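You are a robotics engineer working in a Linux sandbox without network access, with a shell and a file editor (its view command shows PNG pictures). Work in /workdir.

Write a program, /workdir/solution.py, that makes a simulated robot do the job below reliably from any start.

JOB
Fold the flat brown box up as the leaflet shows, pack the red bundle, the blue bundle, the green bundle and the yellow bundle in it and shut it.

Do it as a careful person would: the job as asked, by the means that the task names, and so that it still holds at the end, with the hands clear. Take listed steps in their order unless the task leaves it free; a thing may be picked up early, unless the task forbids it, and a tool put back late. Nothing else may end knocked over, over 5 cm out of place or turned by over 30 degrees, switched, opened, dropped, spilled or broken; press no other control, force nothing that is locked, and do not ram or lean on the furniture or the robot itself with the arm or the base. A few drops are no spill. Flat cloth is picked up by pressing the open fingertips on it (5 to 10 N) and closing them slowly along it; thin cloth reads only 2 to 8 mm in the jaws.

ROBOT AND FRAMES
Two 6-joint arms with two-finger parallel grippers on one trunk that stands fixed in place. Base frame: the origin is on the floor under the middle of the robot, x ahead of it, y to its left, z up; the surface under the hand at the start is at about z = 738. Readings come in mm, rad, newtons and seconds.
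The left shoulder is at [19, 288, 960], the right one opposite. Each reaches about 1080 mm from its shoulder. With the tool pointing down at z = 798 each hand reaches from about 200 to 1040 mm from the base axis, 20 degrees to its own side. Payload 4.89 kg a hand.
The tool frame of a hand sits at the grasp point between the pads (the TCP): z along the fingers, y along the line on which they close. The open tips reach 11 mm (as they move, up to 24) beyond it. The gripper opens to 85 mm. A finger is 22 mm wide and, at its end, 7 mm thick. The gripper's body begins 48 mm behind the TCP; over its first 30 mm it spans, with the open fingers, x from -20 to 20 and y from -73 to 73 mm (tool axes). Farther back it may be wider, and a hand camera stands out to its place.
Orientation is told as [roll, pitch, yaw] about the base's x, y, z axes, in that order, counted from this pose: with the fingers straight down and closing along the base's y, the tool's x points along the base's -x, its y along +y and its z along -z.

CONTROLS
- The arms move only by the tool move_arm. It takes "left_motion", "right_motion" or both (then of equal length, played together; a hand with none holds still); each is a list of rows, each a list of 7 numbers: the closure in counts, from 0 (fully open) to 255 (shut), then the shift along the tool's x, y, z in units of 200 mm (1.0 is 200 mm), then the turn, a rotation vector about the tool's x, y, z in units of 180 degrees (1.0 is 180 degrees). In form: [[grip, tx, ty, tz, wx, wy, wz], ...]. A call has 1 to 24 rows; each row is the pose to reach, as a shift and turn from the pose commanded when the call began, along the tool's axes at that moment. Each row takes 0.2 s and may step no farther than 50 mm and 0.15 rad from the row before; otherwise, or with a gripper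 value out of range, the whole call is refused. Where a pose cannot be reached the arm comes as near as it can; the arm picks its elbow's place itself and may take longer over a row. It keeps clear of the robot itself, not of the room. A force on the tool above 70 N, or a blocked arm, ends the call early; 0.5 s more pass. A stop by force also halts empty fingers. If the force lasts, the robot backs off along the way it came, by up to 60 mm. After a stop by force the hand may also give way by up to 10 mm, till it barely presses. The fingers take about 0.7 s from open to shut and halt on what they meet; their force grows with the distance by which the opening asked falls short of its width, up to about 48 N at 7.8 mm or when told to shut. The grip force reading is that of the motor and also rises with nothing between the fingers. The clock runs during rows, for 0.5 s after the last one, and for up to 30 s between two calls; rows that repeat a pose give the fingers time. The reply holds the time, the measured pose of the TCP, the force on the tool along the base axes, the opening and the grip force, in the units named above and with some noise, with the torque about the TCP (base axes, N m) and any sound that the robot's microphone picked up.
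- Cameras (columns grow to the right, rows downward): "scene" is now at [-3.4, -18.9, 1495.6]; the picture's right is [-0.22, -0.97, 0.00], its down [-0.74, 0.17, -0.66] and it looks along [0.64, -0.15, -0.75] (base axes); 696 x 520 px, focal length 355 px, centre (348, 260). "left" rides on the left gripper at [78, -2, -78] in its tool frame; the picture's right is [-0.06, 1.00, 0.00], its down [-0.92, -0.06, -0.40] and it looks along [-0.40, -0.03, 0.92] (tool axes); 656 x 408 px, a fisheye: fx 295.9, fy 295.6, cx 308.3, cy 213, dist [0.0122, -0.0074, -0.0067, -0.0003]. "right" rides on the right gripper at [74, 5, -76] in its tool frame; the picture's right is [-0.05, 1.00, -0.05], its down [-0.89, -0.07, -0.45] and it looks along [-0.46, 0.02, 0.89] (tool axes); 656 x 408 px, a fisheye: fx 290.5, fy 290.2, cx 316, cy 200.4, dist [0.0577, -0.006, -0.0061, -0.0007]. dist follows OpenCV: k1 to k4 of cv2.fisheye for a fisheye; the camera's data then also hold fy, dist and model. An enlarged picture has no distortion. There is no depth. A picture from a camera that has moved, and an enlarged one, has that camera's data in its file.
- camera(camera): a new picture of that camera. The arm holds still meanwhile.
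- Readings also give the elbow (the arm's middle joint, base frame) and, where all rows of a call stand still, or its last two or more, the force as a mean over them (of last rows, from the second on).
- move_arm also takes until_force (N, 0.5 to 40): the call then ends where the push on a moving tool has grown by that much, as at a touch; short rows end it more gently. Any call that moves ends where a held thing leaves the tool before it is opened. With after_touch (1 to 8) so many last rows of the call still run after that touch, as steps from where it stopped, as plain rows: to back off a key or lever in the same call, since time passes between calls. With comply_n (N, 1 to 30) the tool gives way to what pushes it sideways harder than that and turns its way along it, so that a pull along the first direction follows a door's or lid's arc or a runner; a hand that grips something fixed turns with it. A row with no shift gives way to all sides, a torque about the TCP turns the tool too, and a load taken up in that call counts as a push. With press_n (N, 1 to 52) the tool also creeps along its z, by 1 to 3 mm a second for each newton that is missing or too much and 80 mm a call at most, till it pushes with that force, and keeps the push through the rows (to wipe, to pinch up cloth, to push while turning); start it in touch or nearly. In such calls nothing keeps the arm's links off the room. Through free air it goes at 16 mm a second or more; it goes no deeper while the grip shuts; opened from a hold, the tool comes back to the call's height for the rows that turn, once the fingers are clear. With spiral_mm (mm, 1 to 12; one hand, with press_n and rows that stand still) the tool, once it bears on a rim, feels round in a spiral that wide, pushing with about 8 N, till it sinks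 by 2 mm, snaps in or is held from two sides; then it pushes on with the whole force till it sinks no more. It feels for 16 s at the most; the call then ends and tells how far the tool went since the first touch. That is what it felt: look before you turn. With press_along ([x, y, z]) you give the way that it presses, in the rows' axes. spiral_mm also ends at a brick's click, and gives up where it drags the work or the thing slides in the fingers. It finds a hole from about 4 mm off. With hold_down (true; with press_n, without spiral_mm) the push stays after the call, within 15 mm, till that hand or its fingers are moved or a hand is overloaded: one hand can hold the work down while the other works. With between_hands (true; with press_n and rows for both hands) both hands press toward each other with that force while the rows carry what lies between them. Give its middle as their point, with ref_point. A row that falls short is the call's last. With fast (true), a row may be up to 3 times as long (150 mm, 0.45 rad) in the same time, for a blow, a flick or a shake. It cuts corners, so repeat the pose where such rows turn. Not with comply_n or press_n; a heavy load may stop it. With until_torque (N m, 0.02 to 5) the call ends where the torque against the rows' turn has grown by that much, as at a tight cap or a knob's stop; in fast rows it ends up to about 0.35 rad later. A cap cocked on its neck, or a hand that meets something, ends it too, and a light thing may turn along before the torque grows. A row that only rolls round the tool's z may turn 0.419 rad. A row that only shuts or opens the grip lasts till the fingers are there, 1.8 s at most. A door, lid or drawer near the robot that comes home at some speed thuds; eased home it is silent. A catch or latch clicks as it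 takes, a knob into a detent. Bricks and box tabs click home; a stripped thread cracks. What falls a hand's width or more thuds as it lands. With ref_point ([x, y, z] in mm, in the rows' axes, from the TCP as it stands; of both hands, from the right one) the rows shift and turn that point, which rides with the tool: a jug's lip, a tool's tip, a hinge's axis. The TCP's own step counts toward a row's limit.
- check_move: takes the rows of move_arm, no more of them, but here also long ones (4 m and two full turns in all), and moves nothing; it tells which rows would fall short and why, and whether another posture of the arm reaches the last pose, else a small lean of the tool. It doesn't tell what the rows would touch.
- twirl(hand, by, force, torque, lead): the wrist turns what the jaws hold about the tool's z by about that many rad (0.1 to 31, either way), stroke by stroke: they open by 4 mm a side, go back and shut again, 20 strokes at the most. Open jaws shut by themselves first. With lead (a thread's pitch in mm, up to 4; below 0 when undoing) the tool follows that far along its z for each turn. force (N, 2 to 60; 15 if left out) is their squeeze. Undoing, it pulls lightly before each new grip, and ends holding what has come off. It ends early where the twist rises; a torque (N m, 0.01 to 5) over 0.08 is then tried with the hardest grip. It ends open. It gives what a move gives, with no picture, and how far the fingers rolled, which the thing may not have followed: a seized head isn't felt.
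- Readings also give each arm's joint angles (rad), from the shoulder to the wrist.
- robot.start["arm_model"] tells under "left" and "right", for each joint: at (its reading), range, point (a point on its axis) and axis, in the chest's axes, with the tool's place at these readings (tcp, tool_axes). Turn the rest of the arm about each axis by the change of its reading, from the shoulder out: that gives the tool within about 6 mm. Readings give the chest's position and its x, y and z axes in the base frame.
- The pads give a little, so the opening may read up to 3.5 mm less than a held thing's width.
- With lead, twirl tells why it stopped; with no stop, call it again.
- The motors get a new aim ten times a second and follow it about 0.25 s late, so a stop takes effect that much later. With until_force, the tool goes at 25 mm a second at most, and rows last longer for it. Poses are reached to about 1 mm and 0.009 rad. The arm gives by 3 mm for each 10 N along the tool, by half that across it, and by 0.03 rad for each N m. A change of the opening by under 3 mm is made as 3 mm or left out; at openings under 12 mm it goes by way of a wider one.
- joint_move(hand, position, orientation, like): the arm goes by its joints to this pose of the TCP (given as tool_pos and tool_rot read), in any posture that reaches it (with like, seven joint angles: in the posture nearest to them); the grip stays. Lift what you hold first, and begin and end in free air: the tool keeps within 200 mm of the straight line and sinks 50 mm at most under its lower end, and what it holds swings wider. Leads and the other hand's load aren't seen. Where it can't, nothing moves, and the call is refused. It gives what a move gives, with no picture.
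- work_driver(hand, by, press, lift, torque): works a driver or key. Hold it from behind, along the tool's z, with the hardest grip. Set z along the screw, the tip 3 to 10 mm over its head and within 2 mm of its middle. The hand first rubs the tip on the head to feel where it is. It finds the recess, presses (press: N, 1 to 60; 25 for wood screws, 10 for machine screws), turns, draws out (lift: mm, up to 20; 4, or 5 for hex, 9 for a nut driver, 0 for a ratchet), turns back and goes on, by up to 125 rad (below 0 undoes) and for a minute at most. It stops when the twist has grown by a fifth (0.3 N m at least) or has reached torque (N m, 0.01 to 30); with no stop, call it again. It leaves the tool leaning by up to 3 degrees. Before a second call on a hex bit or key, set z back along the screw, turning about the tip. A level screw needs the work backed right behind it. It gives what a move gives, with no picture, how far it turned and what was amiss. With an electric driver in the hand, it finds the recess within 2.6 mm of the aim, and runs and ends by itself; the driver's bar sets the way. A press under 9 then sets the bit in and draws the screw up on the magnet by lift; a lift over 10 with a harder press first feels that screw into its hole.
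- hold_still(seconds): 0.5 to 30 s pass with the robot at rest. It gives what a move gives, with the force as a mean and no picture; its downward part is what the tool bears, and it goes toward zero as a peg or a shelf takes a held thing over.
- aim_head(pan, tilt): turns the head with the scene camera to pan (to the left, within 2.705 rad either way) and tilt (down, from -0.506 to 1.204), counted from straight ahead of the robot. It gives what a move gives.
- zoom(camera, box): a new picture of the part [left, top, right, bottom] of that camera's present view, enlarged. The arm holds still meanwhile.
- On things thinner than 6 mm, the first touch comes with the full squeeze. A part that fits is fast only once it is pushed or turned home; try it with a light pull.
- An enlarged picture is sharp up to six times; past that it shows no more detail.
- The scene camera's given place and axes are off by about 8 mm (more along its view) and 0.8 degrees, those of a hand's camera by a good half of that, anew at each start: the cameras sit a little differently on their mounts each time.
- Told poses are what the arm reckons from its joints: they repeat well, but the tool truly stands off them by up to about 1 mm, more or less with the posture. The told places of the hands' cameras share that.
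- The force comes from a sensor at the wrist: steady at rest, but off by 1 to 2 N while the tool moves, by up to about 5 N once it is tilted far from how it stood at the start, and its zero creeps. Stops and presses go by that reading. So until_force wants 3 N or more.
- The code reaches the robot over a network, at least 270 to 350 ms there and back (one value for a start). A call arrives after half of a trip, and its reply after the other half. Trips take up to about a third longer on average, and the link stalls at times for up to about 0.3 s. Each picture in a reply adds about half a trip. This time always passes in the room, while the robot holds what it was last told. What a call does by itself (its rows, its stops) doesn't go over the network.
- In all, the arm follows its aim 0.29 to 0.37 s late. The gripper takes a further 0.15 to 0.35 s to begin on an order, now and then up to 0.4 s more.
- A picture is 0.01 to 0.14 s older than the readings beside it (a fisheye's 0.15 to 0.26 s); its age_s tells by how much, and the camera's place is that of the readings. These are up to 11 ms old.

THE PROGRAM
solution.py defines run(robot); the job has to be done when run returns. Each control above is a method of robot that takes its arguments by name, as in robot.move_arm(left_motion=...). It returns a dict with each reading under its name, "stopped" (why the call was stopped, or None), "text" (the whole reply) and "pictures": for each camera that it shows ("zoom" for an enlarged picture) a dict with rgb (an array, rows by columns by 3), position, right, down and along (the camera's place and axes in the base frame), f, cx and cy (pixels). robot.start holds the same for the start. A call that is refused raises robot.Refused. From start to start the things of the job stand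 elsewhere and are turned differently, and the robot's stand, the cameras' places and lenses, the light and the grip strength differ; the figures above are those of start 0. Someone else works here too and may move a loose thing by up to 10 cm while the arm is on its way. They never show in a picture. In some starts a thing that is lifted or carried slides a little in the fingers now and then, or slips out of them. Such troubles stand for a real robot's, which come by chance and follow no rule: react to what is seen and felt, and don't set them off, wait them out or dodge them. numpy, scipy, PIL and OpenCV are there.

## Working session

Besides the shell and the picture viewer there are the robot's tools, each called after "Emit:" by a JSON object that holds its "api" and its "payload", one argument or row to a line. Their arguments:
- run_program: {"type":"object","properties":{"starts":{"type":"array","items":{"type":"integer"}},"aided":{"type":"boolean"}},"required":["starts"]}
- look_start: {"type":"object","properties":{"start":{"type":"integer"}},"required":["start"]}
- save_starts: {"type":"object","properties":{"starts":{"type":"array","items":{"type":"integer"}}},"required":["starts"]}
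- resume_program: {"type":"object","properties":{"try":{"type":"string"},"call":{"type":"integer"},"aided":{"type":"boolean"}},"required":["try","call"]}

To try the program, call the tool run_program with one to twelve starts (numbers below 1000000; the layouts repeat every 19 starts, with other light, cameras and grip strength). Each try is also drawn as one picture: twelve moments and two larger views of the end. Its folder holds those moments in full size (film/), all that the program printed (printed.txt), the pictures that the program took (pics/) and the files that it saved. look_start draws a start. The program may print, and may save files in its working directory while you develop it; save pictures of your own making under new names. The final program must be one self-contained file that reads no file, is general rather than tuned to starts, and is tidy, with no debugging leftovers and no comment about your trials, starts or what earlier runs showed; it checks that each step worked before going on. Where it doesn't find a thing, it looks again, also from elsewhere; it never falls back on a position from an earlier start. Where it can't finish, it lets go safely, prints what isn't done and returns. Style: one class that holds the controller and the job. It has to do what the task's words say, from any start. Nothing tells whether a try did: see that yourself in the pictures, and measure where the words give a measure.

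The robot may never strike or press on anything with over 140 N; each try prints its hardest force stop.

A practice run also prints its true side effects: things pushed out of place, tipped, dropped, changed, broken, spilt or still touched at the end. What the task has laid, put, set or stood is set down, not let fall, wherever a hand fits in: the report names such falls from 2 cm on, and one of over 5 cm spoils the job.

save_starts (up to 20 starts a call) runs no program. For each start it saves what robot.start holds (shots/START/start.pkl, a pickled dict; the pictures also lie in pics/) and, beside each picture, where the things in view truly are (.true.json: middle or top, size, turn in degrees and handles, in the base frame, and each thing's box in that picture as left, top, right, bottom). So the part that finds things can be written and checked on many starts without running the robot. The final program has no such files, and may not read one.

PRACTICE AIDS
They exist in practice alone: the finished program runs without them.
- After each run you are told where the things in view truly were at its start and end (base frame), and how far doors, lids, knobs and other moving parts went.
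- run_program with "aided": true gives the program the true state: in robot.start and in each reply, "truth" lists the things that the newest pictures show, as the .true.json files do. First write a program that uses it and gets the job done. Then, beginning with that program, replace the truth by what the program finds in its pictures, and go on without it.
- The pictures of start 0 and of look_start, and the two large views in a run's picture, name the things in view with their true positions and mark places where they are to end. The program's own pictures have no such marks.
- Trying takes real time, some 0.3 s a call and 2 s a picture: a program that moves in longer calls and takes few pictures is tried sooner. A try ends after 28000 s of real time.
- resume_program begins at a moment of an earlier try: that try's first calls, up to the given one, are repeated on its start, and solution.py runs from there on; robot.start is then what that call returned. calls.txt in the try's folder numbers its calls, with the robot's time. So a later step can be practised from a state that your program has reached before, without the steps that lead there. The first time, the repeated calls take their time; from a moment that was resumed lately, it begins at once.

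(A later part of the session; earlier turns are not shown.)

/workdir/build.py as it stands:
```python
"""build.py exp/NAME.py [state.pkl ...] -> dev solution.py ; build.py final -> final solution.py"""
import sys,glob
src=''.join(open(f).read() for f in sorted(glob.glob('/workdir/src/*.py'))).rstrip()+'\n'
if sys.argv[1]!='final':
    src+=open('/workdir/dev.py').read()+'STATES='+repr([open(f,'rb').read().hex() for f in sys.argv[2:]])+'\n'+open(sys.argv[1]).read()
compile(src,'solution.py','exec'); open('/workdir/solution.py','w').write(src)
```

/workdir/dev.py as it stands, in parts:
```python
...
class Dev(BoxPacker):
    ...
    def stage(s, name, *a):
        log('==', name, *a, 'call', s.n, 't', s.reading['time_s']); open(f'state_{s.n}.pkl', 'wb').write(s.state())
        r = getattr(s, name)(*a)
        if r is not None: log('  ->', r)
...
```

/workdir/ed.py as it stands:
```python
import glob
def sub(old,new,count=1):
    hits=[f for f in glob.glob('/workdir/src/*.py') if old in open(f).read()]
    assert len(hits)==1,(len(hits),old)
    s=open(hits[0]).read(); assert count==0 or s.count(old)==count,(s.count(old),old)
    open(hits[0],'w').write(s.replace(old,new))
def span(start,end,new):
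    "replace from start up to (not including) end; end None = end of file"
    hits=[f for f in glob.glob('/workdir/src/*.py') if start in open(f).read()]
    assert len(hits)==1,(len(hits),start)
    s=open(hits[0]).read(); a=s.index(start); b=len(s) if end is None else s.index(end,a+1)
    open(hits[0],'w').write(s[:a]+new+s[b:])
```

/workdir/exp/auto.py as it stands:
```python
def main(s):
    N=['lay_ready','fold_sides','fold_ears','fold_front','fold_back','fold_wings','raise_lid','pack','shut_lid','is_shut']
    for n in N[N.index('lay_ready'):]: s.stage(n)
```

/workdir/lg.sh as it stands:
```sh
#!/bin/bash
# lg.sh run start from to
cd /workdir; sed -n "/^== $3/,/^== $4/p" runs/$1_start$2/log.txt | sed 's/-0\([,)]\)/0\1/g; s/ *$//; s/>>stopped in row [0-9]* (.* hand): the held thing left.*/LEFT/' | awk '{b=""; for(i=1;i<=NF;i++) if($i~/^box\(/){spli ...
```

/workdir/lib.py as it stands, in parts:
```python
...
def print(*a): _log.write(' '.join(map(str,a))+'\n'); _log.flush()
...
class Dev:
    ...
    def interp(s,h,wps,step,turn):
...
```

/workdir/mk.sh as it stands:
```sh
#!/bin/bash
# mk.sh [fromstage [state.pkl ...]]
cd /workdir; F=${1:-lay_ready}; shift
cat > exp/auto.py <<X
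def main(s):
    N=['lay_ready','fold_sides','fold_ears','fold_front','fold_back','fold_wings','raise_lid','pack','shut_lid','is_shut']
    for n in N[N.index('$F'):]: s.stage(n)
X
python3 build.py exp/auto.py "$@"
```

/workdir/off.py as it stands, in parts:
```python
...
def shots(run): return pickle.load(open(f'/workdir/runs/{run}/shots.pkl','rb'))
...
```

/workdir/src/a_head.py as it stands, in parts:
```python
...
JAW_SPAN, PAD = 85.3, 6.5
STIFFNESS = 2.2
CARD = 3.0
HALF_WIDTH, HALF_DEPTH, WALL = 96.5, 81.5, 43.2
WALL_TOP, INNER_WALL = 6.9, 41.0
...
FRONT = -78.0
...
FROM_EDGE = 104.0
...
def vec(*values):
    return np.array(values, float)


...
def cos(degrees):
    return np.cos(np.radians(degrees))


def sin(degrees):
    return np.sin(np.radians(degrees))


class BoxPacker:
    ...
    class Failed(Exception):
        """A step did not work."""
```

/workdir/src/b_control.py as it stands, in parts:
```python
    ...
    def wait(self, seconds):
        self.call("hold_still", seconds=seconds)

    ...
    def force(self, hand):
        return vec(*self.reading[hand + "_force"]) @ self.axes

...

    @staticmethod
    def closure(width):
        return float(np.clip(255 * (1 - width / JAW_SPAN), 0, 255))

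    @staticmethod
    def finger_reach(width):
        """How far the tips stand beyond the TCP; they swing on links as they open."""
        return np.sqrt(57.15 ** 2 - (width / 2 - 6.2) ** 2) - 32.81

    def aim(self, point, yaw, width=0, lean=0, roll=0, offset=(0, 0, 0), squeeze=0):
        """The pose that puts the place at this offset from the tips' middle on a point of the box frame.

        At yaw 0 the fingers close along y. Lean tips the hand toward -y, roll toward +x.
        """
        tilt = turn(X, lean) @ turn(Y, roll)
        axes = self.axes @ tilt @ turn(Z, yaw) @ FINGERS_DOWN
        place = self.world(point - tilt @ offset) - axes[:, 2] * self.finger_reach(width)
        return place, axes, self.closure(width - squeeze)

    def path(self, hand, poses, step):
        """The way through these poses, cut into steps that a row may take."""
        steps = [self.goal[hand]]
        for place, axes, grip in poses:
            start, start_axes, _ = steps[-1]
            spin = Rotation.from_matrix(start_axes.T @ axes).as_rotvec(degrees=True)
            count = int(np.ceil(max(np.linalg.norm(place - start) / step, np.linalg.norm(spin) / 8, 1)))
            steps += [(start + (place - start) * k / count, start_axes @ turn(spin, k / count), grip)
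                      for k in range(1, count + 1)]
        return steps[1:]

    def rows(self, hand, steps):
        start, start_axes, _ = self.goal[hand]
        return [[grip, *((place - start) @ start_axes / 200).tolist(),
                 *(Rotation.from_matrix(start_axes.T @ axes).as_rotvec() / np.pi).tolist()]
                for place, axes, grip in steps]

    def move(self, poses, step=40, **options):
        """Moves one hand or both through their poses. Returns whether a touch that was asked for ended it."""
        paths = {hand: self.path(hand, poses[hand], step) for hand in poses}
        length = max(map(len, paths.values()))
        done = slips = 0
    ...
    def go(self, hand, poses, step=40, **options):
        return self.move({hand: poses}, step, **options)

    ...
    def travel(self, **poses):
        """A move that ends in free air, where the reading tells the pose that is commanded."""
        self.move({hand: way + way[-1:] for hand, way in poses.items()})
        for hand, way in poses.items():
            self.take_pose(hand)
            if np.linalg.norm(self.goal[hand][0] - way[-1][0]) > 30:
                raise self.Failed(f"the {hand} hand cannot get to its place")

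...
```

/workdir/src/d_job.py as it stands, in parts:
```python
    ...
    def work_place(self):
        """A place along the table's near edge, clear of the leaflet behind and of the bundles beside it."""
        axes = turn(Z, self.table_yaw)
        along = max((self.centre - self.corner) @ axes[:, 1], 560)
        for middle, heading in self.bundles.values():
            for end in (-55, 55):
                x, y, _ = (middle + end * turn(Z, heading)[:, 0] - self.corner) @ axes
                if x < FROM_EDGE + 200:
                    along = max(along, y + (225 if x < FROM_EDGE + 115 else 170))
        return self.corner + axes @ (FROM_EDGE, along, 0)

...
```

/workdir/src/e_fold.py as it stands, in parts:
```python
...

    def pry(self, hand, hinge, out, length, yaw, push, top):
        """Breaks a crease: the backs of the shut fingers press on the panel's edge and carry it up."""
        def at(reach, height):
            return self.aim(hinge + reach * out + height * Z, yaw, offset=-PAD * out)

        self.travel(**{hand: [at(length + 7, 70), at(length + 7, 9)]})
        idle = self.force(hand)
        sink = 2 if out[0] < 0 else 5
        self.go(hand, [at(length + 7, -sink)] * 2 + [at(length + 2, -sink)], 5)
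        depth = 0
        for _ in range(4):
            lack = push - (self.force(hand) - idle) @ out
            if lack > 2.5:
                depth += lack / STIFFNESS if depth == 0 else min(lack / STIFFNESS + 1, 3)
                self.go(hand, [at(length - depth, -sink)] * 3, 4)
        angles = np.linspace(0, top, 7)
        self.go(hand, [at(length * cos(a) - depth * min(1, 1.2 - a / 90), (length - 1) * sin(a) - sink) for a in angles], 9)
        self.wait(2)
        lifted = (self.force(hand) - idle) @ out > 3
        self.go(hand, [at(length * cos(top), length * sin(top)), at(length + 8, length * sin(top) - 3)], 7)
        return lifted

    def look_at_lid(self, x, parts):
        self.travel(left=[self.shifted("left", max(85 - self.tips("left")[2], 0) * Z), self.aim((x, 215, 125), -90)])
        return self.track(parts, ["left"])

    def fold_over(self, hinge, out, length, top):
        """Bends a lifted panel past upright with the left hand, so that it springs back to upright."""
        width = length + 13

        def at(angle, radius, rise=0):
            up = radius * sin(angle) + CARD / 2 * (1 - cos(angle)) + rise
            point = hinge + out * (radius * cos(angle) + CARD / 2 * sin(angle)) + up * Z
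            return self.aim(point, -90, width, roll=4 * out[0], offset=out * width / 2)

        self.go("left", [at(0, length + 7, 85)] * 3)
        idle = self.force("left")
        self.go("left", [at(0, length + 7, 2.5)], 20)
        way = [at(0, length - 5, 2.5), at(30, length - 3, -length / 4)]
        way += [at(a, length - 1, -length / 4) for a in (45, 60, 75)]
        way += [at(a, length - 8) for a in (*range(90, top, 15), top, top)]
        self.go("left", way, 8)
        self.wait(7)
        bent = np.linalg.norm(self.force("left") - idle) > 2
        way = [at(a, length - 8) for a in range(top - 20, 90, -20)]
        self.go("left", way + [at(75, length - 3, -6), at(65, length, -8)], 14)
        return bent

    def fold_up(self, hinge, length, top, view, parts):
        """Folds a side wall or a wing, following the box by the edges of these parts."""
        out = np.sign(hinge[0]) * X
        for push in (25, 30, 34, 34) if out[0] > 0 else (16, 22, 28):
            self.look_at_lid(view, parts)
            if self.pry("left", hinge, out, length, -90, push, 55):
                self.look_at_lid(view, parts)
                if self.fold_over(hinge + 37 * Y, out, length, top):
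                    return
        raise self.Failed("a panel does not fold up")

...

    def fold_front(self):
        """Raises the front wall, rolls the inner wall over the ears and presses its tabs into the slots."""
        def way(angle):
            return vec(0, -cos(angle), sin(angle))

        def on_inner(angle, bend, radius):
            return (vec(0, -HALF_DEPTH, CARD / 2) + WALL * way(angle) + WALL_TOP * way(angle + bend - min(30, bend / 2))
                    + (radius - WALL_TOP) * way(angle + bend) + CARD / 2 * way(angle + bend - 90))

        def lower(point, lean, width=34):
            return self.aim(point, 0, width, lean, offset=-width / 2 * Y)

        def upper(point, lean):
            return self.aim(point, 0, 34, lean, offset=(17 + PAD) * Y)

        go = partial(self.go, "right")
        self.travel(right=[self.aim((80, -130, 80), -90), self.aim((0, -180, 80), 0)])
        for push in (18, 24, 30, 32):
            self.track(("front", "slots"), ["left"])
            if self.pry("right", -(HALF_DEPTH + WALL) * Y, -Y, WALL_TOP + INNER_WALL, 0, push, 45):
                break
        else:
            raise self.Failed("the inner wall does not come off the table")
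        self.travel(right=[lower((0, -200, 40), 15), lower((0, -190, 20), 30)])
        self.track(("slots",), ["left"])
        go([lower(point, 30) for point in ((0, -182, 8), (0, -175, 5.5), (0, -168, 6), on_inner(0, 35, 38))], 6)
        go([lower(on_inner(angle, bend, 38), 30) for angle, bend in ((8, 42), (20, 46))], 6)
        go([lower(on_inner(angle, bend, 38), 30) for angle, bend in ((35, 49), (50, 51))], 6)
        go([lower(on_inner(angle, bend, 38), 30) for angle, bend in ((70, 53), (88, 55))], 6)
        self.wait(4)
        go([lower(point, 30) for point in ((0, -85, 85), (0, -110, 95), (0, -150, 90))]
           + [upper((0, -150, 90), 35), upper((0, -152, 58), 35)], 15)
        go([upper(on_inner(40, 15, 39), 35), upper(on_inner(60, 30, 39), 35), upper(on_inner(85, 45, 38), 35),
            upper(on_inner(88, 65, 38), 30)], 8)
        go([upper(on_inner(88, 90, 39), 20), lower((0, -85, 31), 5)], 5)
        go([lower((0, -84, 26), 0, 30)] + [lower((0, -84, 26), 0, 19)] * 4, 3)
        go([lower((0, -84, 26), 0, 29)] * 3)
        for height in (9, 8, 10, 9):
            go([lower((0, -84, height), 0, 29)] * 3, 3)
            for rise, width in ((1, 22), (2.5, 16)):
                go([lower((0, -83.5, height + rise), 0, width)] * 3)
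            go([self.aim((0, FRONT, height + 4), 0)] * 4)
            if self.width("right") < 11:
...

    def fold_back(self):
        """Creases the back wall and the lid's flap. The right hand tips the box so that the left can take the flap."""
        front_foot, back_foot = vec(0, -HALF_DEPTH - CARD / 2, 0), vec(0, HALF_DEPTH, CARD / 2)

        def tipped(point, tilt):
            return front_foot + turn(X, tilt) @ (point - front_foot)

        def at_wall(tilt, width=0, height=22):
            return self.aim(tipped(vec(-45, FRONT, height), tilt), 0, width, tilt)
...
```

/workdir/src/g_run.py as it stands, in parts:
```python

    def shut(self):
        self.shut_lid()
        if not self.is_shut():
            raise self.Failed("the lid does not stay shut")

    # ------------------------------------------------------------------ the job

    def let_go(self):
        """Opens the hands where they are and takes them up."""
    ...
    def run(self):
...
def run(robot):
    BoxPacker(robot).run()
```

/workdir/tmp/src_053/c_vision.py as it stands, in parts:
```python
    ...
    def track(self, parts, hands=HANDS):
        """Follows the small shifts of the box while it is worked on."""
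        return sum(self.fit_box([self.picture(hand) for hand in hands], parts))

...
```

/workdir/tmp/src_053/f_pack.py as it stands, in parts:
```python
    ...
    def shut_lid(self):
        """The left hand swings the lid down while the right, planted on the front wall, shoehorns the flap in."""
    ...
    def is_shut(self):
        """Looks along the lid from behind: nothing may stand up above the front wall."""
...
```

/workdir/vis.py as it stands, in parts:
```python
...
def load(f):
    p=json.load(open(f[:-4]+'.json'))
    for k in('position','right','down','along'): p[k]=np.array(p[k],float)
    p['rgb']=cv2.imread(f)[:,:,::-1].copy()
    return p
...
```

```bash
cd /workdir && ./lg.sh 055 41 lay_ready fold_sides 150 | grep -vE '^[0-9]+ [lr]\([^ ]*\)w[0-9]+ *$'; grep -n yellow runs/055_start41/log.txt | cut -c1-150; cat > tmp/x.py <<'X'
import pickle,json,numpy as np
np.set_printoptions(precision=0,suppress=True)
S=pickle.load(open('runs/055_start41/shots.pkl','rb'))
for s in S:
    st=pickle.loads(s['state'])
    print(s['n'],s['camera'],{k[0]:(np.array(v['centre'][:2]),v['yaw']) for k,v in s['T'].items() if k[0]=='y'},{k[0]:(v[0][:2],round(v[1])) for k,v in st['bundles'].items() if k[0]=='y'},st['centre'])
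print(S[-1]['T']['yellow bundle'])
X
python3 tmp/x.py | uniq -f2 | cut -c1-330;  ./lg.sh 055 39 lay_ready fold_sides 150 | sed -n '17,34p'
```

```text
== lay_ready call 0 t 0.0
1 l(-110,330,401)F(0,-1,0)w85 r(-110,-290,401)F(0,0,0)w85 box(13.8,-146.3,7.0)-26.0
search 0.96 box(-15.2,-1.4,7.0)+1.0
fit ['s'] [271] box(-14.3,4.5,7.0)+0.1
bundles r(-22,8)+0 b(-1,-18)+4 g(-4,-23)+1 y(-18,0)-0
13 l(0,0,10)F(0,0,2)w0  touch
search 0.73 box(-0.8,0.1,0.3)+0.1
fit ['l', 'l', 'l', 'r', 'r', 'r'] [253, 292, 321, 242, 309, 226] box(0.2,-0.3,0.3)+0.1
22 l(131,139,14)F(-1,-1,0)w0 r(-111,-147,14)F(0,1,1)w0 
23 l(122,136,0)F(1,0,2)w0 r(-104,-141,0)F(0,-1,4)w0 
24 l(122,135,0)F(2,-1,4)w0 r(-104,-141,0)F(2,0,3)w0 box(3.2,-0.5,0.3)+0.4
25 l(126,137,99)F(-1,0,-1)w0 r(-107,-144,100)F(0,0,0)w0 
fit ['l'] [141] box(-0.3,-0.7,0.3)+0.1
== fold_sides call 27 t 64.6
105: 106 r(1,-175,31)F(-2,-1,7)w34  yellow(23,-246,30) box(0.4,1.7,0.3)+0.1  
107: 108 r(-1,-144,27)F(-1,-4,1)w34  yellow(22,-257,14) iw=15 top=11 fw=5 box(-0.5,1.4,0.3)+0.1  
3 scene {'y': (array([ 514., -368.]), 22.0)} {} [600.   0. 738.]
4 scene {'y': (array([ 514., -368.]), 22.0)} {} [ 625. -157.  738.]
7 left {'y': (array([ 514., -368.]), 22.0)} {'y': (array([ 521., -385.]), 112)} [ 625. -157.  738.]
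17 right {'y': (array([ 514., -368.]), 22.0)} {'y': (array([ 521., -385.]), 112)} [ 625. -157.  745.]
27 left {'y': (array([ 514., -368.]), 22.0)} {'y': (array([ 521., -385.]), 112)} [ 544. -113.  745.]
33 left {'y': (array([ 514., -368.]), 22.0)} {'y': (array([ 521., -385.]), 112)} [ 547. -113.  745.]
65 left {'y': (array([ 514., -368.]), 22.0)} {'y': (array([ 521., -385.]), 112)} [ 548. -113.  745.]
97 left {'y': (array([ 514., -368.]), 22.0)} {'y': (array([ 521., -385.]), 112)} [ 547. -114.  745.]
107 left {'y': (array([ 516., -361.]), 20.0)} {'y': (array([ 521., -385.]), 112)} [ 548. -116.  745.]
{'name': 'yellow bundle', 'centre': [516.0, -361.0, 774.0], 'size': [28.0, 106.0, 27.0], 'yaw': 20.0, 'tilt': 19, 'foot_top_z': [745.0, 804.0]}
search 0.67 box(6.9,-0.7,-0.1)-0.3
fit ['l', 'l', 'l', 'r', 'r', 'r'] [254, 309, 331, 291, 328, 208] box(0.2,0.1,-0.1)-0.2
22 l(131,139,14)F(0,0,0)w0 r(-111,-147,14)F(1,0,0)w0 
23 l(122,135,0)F(0,0,0)w0 r(-105,-141,0)F(0,0,0)w0 
24 l(123,135,3)F(1,-1,6)w0 r(-105,-141,0)F(1,0,1)w0 box(34.7,-4.5,-0.1)+1.9
25 l(127,137,101)F(0,0,0)w0 r(-108,-145,100)F(1,0,0)w0 box(37.0,-2.9,-0.1)+1.9
26 l(0,215,125)F(-1,0,0)w0 
fit ['l'] [43] box(37.4,0.3,-0.1)-0.1
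28 l(15,268,401)F(0,0,0)w85 r(-108,-339,400)F(1,0,0)w85 
search 0.79 box(-8.5,-6.4,-0.1)-0.5
fit ['s'] [267] box(-3.4,-4.5,-0.1)-0.0
bundles r(1,9)+0 b(1,4)+4 g(-1,-3)+1 y(0,6)-0
32 l(0,170,280)F(-1,0,0)w0 
33 l(0,170,170)F(-1,0,0)w0 
35 l(0,190,130)F(-1,1,0)w0 
37 l(1,-1,130)F(0,0,0)w0 
39 l(0,0,27)F(0,0,0)w0 
40 l(0,0,3)F(0,0,1)w0  touch
```

```bash
cd /workdir && cp -r src tmp/src_055
cat > tmp/e.py <<'X'
from ed import *
span('    def pry(self','    def look_at_lid','''    def at_edge(self, hinge, out, length, angle, radius, rise=0):
        """Puts the outer finger's tip, slightly hooked, at this radius on the underside of a panel."""
        width = length + 13
        point = hinge + out * (radius * cos(angle) + CARD / 2 * sin(angle))
        point[2] = radius * sin(angle) + CARD / 2 * (1 - cos(angle)) + rise
        hook = np.interp(angle, (55, 90), (7, 4))
        return self.aim(point, -90 * abs(out[0]), width, -hook * out[1], hook * out[0], out * width / 2)

    def pry(self, hand, hinge, out, length, push, top):
        """Breaks a crease: a pad presses on the panel's edge and carries it up. Returns whether it came along."""
        def at(angle, depth, rise=0):
            return self.at_edge(hinge, out, length, angle, length - depth, rise - 0.22 * max(depth * out[0], 0))

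        self.travel(**{hand: [at(0, -7, 70), at(0, -7, 70), at(0, -7, 9)]})
        idle = self.force(hand)
        self.go(hand, [at(0, -7, -1)] * 2 + [at(0, -2, -1)], 5)
        depth = 0
        for most in (15, 3, 3):
            lack = push - (self.force(hand) - idle) @ out
            if lack > 2:
                depth += min(lack / STIFFNESS + 0.5, most)
                self.go(hand, [at(0, depth, -1)] * 3, 4)
        self.go(hand, [at(a, depth * (1 - a / 200)) for a in (*range(0, 24, 3), *np.linspace(24, top, 5))], 9)
        self.wait(2)
        lifted = (self.force(hand) - idle) @ out > 3
        self.go(hand, [at(top, 0), at(top - 15, -10), at(top - 22, -16)], 7)
        return lifted

''')
span('        width = length + 13\n\n        def at(angle, radius','        self.go("left", [at(0, length + 7, 85)]','        at = partial(self.at_edge, hinge, out, length)\n')
sub('for push in (25, 30, 34, 34) if out[0] > 0 else (16, 22, 28):','for push in (19, 23, 16, 27):')
sub('self.pry("left", hinge, out, length, -90, push, 55)','self.pry("left", hinge, out, length, push, 55)')
sub('for push in (18, 24, 30, 32):','for push in (17, 21, 14, 25):')
sub('WALL_TOP + INNER_WALL, 0, push, 45)','WALL_TOP + INNER_WALL, push, 45)')
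sub('lower((0, -200, 40), 15), lower((0, -190, 20), 30)','lower((0, -192, 40), 15), lower((0, -186, 20), 30)')
span('        go([lower(point, 30) for point in ((0, -85, 85)','        go([upper(on_inner(88, 90, 39), 20)','''        go([lower(point, 30) for point in ((0, -85, 85), (0, -110, 95), (0, -135, 105))] + [astride(55, 17, 44, 70)], 15)
        go([astride(55, 17, 44)] * 2 + [astride(55, 17, 0)] * 4, 15)
        go([astride(55 - 0.45 * more, 17 + more, 0, short=2) for more in range(0, 85, 7)])
        self.wait(5)
        go([astride(22, 80, 0), astride(30, 62, 0)] + [astride(30, 62, 30, 16)] * 4 + [astride(30, 62, 30, 65)], 15)
        go([upper((0, -140, 90), 30), upper((0, -140, 58), 45)], 15)
        go([upper(on_inner(angle, bend, radius, 5), lean)
            for angle, bend, radius, lean in ((30, 58, 32, 45), (60, 62, 32, 45), (75, 68, 33, 45), (85, 70, 36, 37))], 8)
''')
sub('''        def on_inner(angle, bend, radius):
            return (vec(0, -HALF_DEPTH, CARD / 2) + WALL * way(angle) + WALL_TOP * way(angle + bend - min(30, bend / 2))
''','''        def astride(angle, bend, width, radius=4, short=0):
            point = vec(0, -HALF_DEPTH, CARD / 2) + (WALL - short) * way(angle) + radius * way(angle + bend)
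            return self.aim(point, 0, width, 90 - angle - bend)

        def on_inner(angle, bend, radius, kink=24):
            return (vec(0, -HALF_DEPTH, CARD / 2) + WALL * way(angle) + WALL_TOP * way(angle + bend - kink)
''')
sub('(225 if x < FROM_EDGE + 115 else 170)','(245 if x < FROM_EDGE + 115 else 185)')
sub('-0.5','-2',0)
X
python3 - <<'X'
import subprocess
print(subprocess.run("grep -n -- '-0\\.5' /workdir/src/*.py",shell=True,capture_output=True,text=True).stdout)
X
./py tmp/e.py && cat > exp/p3.py <<'X'
def main(s):
    for n in ['fold_sides','fold_ears','fold_front']: s.stage(n)
X
python3 build.py exp/p3.py runs/055_start43/state_27.pkl
```

```text
/workdir/src/d_job.py:42:        self.move(both(cage(6, -0.5), cage(6, -0.5), cage(0, -0.5)), 5)
/workdir/src/d_job.py:46:            way.append(cage(0, -0.5))
```

Emit:
{"api": "resume_program", "payload": {
  "try": "055_start43",
  "call": 27,
  "aided": true
}}

```text
start 43: the program ran to its end; ended at 349 s after 110 calls; force stops 0; side effects: flat box is still touched; picture: runs/058_start43/film.png
truly, at the start (base frame, mm): flat brown box middle [625.0, 21.0, 732.0], turned 8.0 degrees; red bundle middle [653.0, -383.0, 742.0], turned 166.0 degrees; flat brown box inside top [625.0, 23.0, 733.0], turned 8.0 degrees; blue bundle middle [521.0, -325.0, 742.0], turned 164.0 degrees; green bundle middle [636.0, -217.0, 742.0], turned -110.0 degrees; yellow bundle middle [752.0, -312.0, 742.0], turned -8.0 degrees; flat brown box back wall middle [610.0, 124.0, 732.0], turned to -0.0 degrees (shut 90.0, open 0.0); flat brown box right side middle [742.0, 38.0, 732.0], turned to 0.0 degrees (shut 90.0, open 0.0); flat brown box right back ear middle [727.0, 139.0, 732.0],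 turned to 0.0 degrees (shut 90.0, open 0.0); flat brown box front wall middle [639.0, -81.0, 732.0], turned to -0.0 degrees (shut 90.0, open 0.0); flat brown box left side middle [508.0, 5.0, 732.0], turned to 0.0 degrees (shut 90.0, open 0.0); flat brown box left back ear middle [494.0, 107.0, 732.0], turned to 0.0 degrees (shut 90.0, open 0.0); flat brown box lid middle [597.0, 221.0, 732.0], turned to 0.0 degrees (shut 90.0, open 0.0); flat brown box wall top middle [643.0, -106.0, 732.0], turned to -0.0 degrees (shut 90.0, open 0.0); flat brown box right front ear middle [756.0, -66.0, 732.0], turned to -0.0 degrees (shut 90.0, open 0.0); flat brown box right lid wing middle [704.0, 239.0, 732.0], turned to 0.0 degrees (shut 90.0, open 0.0)
truly, at the end (base frame, mm): flat brown box middle [577.0, 21.0, 732.0], turned 0.0 degrees; red bundle middle [653.0, -383.0, 742.0], turned 166.0 degrees; flat brown box inside top [577.0, 23.0, 733.0], turned 0.0 degrees; blue bundle middle [521.0, -325.0, 742.0], turned 164.0 degrees; green bundle middle [636.0, -217.0, 742.0], turned -110.0 degrees; yellow bundle middle [752.0, -312.0, 742.0], turned -8.0 degrees; flat brown box wall top middle [578.0, -58.0, 775.0], turned to 87.0 degrees (shut 90.0, open 0.0); flat brown box back wall middle [576.0, 124.0, 732.0], turned to 0.0 degrees (shut 90.0, open 0.0); flat brown box inner wall middle [578.0, -54.0, 754.0], turned to 92.0 degrees (shut 90.0, open 0.0); flat brown box front wall middle [578.0, -61.0, 753.0], turned to 89.3 degrees (shut 90.0, open 0.0); flat brown box left back ear middle [504.0, 102.0, 753.0], turned to 82.0 degrees (shut 90.0, open 0.0); flat brown box right back ear middle [649.0, 103.0, 754.0], turned to 81.7 degrees (shut 90.0, open 0.0);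 flat brown box left front ear middle [508.0, -58.0, 753.0], turned to 89.5 degrees (shut 90.0, open 0.0); flat brown box right front ear middle [647.0, -57.0, 754.0], turned to 89.5 degrees (shut 90.0, open 0.0); flat brown box left side middle [481.0, 20.0, 753.0], turned to 90.4 degrees (shut 90.0, open 0.0); flat brown box right side middle [674.0, 22.0, 753.0], turned to 89.0 degrees (shut 90.0, open 0.0)
truly, parts that move: flat brown box back wall turns from 90 (shut) to 0 (open) degrees: -0 at the start, -0 to -0 on the way, 0 at the end; flat brown box right side turns from 90 (shut) to 0 (open) degrees: 0 at the start, 0 to 146.4 on the way, 89 at the end; flat brown box right back ear turns from 90 (shut) to 0 (open) degrees: 0 at the start, -27.9 to 153.9 on the way, 81.7 at the end; flat brown box front wall turns from 90 (shut) to 0 (open) degrees: -0 at the start, -0 to 90.9 on the way, 89.3 at the end; flat brown box left side turns from 90 (shut) to 0 (open) degrees: 0 at the start, -0.2 to 153 on the way, 90.4 at the end; flat brown box left back ear turns from 90 (shut) to 0 (open) degrees: 0 at the start, -53.7 to 154.6 on the way, 82 at the end; flat brown box lid turns from 90 (shut) to 0 (open) degrees: 0 at the start, 0 to 0 on the way, -0 at the end; flat brown box wall top turns from 90 (shut) to 0 (open) degrees: -0 at the start, -0 to 98.3 on the way, 87 at the end
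```

```bash
cd /workdir && ./lg.sh 058 43 fold_sides fold_ears 130 | sed -n '8,45p';  ./lg.sh 058 43 fold_front fold_back 130
```

```text
34 l(119,-3,13)F(0,0,0)w56 
35 l(116,-2,4)F(2,1,4)w56 
36 l(111,-2,4)F(19,-1,3)w57 
37 l(91,-1,33)F(0,0,0)w56 fs=8 
38 l(91,-1,33)F(0,1,0)w56 
39 l(119,-2,36)F(-1,0,0)w56 
40 l(50,215,124)F(0,-1,-1)w0 
fit ['l'] [101] box(0.5,-0.3,0.4)-0.1
42 l(118,-2,13)F(-1,1,0)w56 
43 l(115,-2,4)F(1,-1,4)w56 
44 l(110,-2,3)F(21,-1,2)w58 
45 l(93,-2,33)F(7,1,2)w57 fs=56 
46 l(92,-2,33)F(6,1,1)w56 
47 l(119,-2,36)F(-1,1,0)w56 fs=29 
48 l(51,215,126)F(1,0,0)w0 
fit ['l'] [102] box(0.2,-0.5,0.4)+0.0
50 l(120,35,88)F(-1,0,0)w56 
51 l(120,35,6)F(0,0,0)w56 
52 l(41,35,24)F(6,2,13)w57 fs=142 fbe=-14 ffe=-14 
53 l(40,35,22)F(4,2,11)w57 fs=146 fbe=-28 ffe=-28 
54 l(89,35,35)F(-1,0,0)w56 fs=86 fbe=-12 ffe=-12 
55 l(-50,215,125)F(0,0,0)w0 
fit ['l'] [107] box(-0.1,-0.1,0.4)-0.0
57 l(-119,-2,10)F(0,0,1)w56 
58 l(-114,-3,2)F(0,1,1)w56 
59 l(-110,-2,2)F(-21,2,2)w57 
60 l(-95,-3,36)F(-12,1,7)w56 ns=48 
61 l(-95,-3,36)F(-12,1,7)w56 
62 l(-119,-2,33)F(1,1,1)w56 ns=23 
63 l(-49,214,126)F(-1,0,0)w0 
fit ['l'] [106] box(-0.1,-0.2,0.4)-0.0
65 l(-118,35,88)F(1,1,0)w56 
66 l(-118,36,5)F(0,0,1)w56 
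67 l(-39,35,22)F(-13,2,15)w57 ns=146 nbe=-23 nfe=-23 
68 l(-37,35,19)F(-6,1,7)w56 ns=153 nbe=-54 nfe=-54 
69 l(-87,36,34)F(0,1,1)w56 ns=90 nbe=-27 nfe=-27 
== fold_ears call 69 t 174.5
== fold_front call 101 t 256.4
102 r(0,-181,80)F(0,0,0)w0 
fit ['l'] [97] box(0.4,-0.4,0.4)+0.1
104 r(0,-149,12)F(0,0,0)w61 
105 r(0,-146,4)F(0,-3,3)w61 
106 r(1,-142,4)F(2,-19,3)w62 
107 r(1,-130,36)F(0,-12,4)w62 iw=15 top=25 fw=2 
108 r(1,-130,36)F(0,-11,4)w61 
109 r(0,-154,29)F(0,0,-1)w61 iw=-1 top=9 
110 r(0,-171,29)F(0,-1,0)w34 
fit ['l'] [37] box(1.3,0.0,0.4)-0.0
112 r(0,-144,28)F(0,-4,-1)w34 iw=5 top=17 fw=9 
113 r(0,-127,56)F(0,-3,-2)w34 iw=7 top=21 fw=28 ns=89 
114 r(0,-92,81)F(0,-3,0)w34 fw=60 nfe=86 ns=87 fs=84 ffe=84 
115 r(1,-43,80)F(0,-7,2)w34 iw=11 top=33 fw=91 nfe=95 ffe=93 
116 r(1,-42,80)F(0,-6,2)w34 
117 r(1,-128,103)F(0,-1,0)w44 iw=1 top=16 fw=51 nfe=84 ffe=82 
118 r(0,-107,40)F(-1,-1,0)w3 fw=56 
119 r(0,-122,20)F(-2,-7,8)w3 iw=5 top=93 fw=21 
120 r(1,-121,20)F(-1,-6,6)w3 iw=3 top=95 
121 r(0,-117,88)F(0,0,0)w30 top=54 fw=34 
122 r(-1,-157,42)F(-2,-2,-1)w34 
123 r(0,-73,48)F(-1,-4,2)w34 top=69 fw=84 nfe=90 ffe=94 ns=84 fs=82 
124 r(1,-68,35)F(2,-1,4)w34 top=93 iw=15 fw=90 nfe=94 ffe=90 ns=90 fs=90 
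125 r(1,-73,30)F(0,-1,8)w20 top=98 iw=43 nfe=90 
126 r(0,-69,27)F(0,0,3)w30 iw=33 
127 r(1,-69,11)F(0,1,4)w30 iw=49 
128 r(0,-72,11)F(0,2,2)w31 iw=66 top=86 fw=88  LEFT
129 r(0,-72,10)F(3,-1,1)w23 iw=68 top=91 
130 r(0,-75,11)F(-1,1,-2)w18 iw=87 top=80 
131 r(0,-79,12)F(-2,-2,-2)w9 top=71 iw=109 fw=90 
132 r(0,-79,12)F(-4,-3,7)w9 
133 r(0,-78,9)F(0,-1,0)w16 iw=104 top=74 
134 r(0,-78,70)F(0,0,0)w30 
135 r(0,-78,54)F(1,0,0)w0 top=76 
136 r(0,-76,46)F(-7,-2,21)w0 top=86 iw=93 box(2.5,0.2,0.4)-0.0 >>heard: click, click
137 r(0,-78,71)F(0,-1,0)w0 
END call 137 t 348.6 {'fs': 90, 'fbe': 82, 'ffe': 90, 'ns': 90, 'nbe': 82, 'nfe': 90, 'iw': 93, 'top': 86, 'fw': 90}
```

```bash
cd /workdir
cat > tmp/e.py <<'X'
from ed import *
sub('''        self.go(hand, [at(0, -7, -1)] * 2 + [at(0, -2, -1)], 5)
''','''        self.go(hand, [at(0, -7, -1)] * 2 + [at(0, -2, -1)], 5)
''')
sub('''            return self.at_edge(hinge, out, length, angle, length - depth, rise - 0.22 * max(depth * out[0], 0))
''','''            sink = 2 if out[0] < 0 else 0.22 * max(depth, 0) * out[0]
            return self.at_edge(hinge, out, length, angle, length - depth, rise - sink)
''')
sub('depth * (1 - a / 200))','depth * min(1, 1.3 - a / 90))')
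sub('for push in (19, 23, 16, 27):','for push in (23, 25, 19, 28) if out[0] > 0 else (17, 21, 25):')
span('    def fold_front(self):','    def fold_back(self):','''    @staticmethod
    def on_inner(angle, bend, radius, kink=24, face=CARD / 2):
        """A point on the inner wall, with the front wall at this angle and the two creases above it bent so far."""
        links = ((WALL, 0), (WALL_TOP, bend - kink), (radius - WALL_TOP, bend), (face, bend - 90))
        return vec(0, -HALF_DEPTH, CARD / 2) + sum(size * vec(0, -cos(angle + a), sin(angle + a)) for size, a in links)

    def outer_finger(self, point, lean, width=34):
        return self.aim(point, 0, width, lean, offset=-width / 2 * Y)

    def raise_front(self):
        """Pries the inner wall off the table and lifts it till the front wall stands upright."""
        self.travel(right=[self.aim((80, -130, 80), -90), self.aim((0, -180, 80), 0)])
        for push in (19, 23, 16, 27):
            self.track(("front", "slots"), ["left"])
            if self.pry("right", -(HALF_DEPTH + WALL) * Y, -Y, WALL_TOP + INNER_WALL, push, 52):
                break
        else:
            raise self.Failed("the inner wall does not come off the table")
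        self.travel(right=[self.outer_finger((0, -192, 40), 15), self.outer_finger((0, -186, 20), 30)])
        self.track(("slots",), ["left"])
        way = [(0, -182, 8), (0, -175, 5), (0, -168, 5.5)]
        way += [self.on_inner(angle, bend, 38) for angle, bend in ((0, 35), (8, 42), (20, 46), (50, 51), (70, 53), (88, 55))]
        self.go("right", [self.outer_finger(point, 30) for point in way], 6)
        self.wait(4)
        self.go("right", [self.outer_finger(point, 30) for point in ((0, -85, 85), (0, -110, 95), (0, -135, 105))], 15)

    def crease_wall_top(self):
        """Pinches the inner wall together with the wall's top strip and bends both over."""
        def at(angle, bend, width=0, radius=4, push=0):
            point = self.on_inner(angle, bend, radius, 0, 0) - push * vec(0, -cos(angle), sin(angle))
            return self.aim(point, 0, width, 90 - angle - bend)

        self.go("right", [at(55, 17, 44, 70)] + [at(55, 17, 44)] * 2 + [at(55, 17)] * 4, 15)
        if self.width("right") < 1.5:
            raise self.Failed("the front wall has not come up")
        self.go("right", [at(55 - 0.45 * more, 17 + more, push=2) for more in range(0, 85, 7)])
        self.wait(5)
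        self.go("right", [at(22, 80), at(30, 62)] + [at(30, 62, 30, 16)] * 4 + [at(30, 62, 30, 65)], 15)

    def roll_inner_wall(self):
        """Rolls the inner wall over the ears, pinches it against them and presses its tabs into the slots."""
        def inner_finger(point, lean):
            return self.aim(point, 0, 34, lean, offset=(17 + PAD) * Y)

        def astride(height, width):
            return self.outer_finger((0, -84, height), 0, width)

        def on_wall(height, width=0):
            return self.aim((0, FRONT, height), 0, width)

        go = partial(self.go, "right")
        go([inner_finger((0, -140, 90), 30), inner_finger((0, -140, 58), 45)], 15)
        go([inner_finger(self.on_inner(angle, bend, radius, 5), lean)
            for angle, bend, radius, lean in ((30, 58, 32, 45), (60, 62, 32, 45), (75, 68, 33, 45), (85, 70, 36, 37))], 8)
        go([inner_finger((0, -45, 51), 20), self.outer_finger((0, -85, 31), 5)], 5)
        go([astride(26, 30)] + [astride(26, 19)] * 4, 3)
        go([astride(26, 29)] * 3)
        for height in (9, 8, 10, 9):
            go([astride(height, 29)] * 3, 3)
            go([astride(height + 1, 22)] * 3)
            go([astride(height + 2.5, 16)] * 3)
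            go([on_wall(height + 4)] * 4)
            if self.width("right") < 11:
                break
        go([on_wall(9)] * 2, 3)
        go([on_wall(9, 16)] * 4)
        go([on_wall(14, 30)] * 2 + [on_wall(70, 30)], 25)
        self.travel(right=[on_wall(70)] * 3 + [on_wall(54)])
        go([on_wall(37)] * 2, 3)
        if self.clicks < 2:
            go([on_wall(31)] * 2, 3)
        go([on_wall(85)])

    def fold_front(self):
        self.raise_front()
        self.crease_wall_top()
        for _ in range(3):
            self.roll_inner_wall()
            if self.clicks >= 2:
                return
        raise self.Failed("the inner wall's tabs do not click into their slots")

''')
span('    def shut(self):','    # ------------------------------------------------------------------ the job','''    def shut(self):
        for _ in range(2):
            self.shut_lid()
            if self.is_shut():
                return
        raise self.Failed("the lid does not stay shut")

''')
X
./py tmp/e.py && sed -i "s/'shut_lid','is_shut'\]/'shut']/" mk.sh && ./mk.sh
```

```text
(no output)
```

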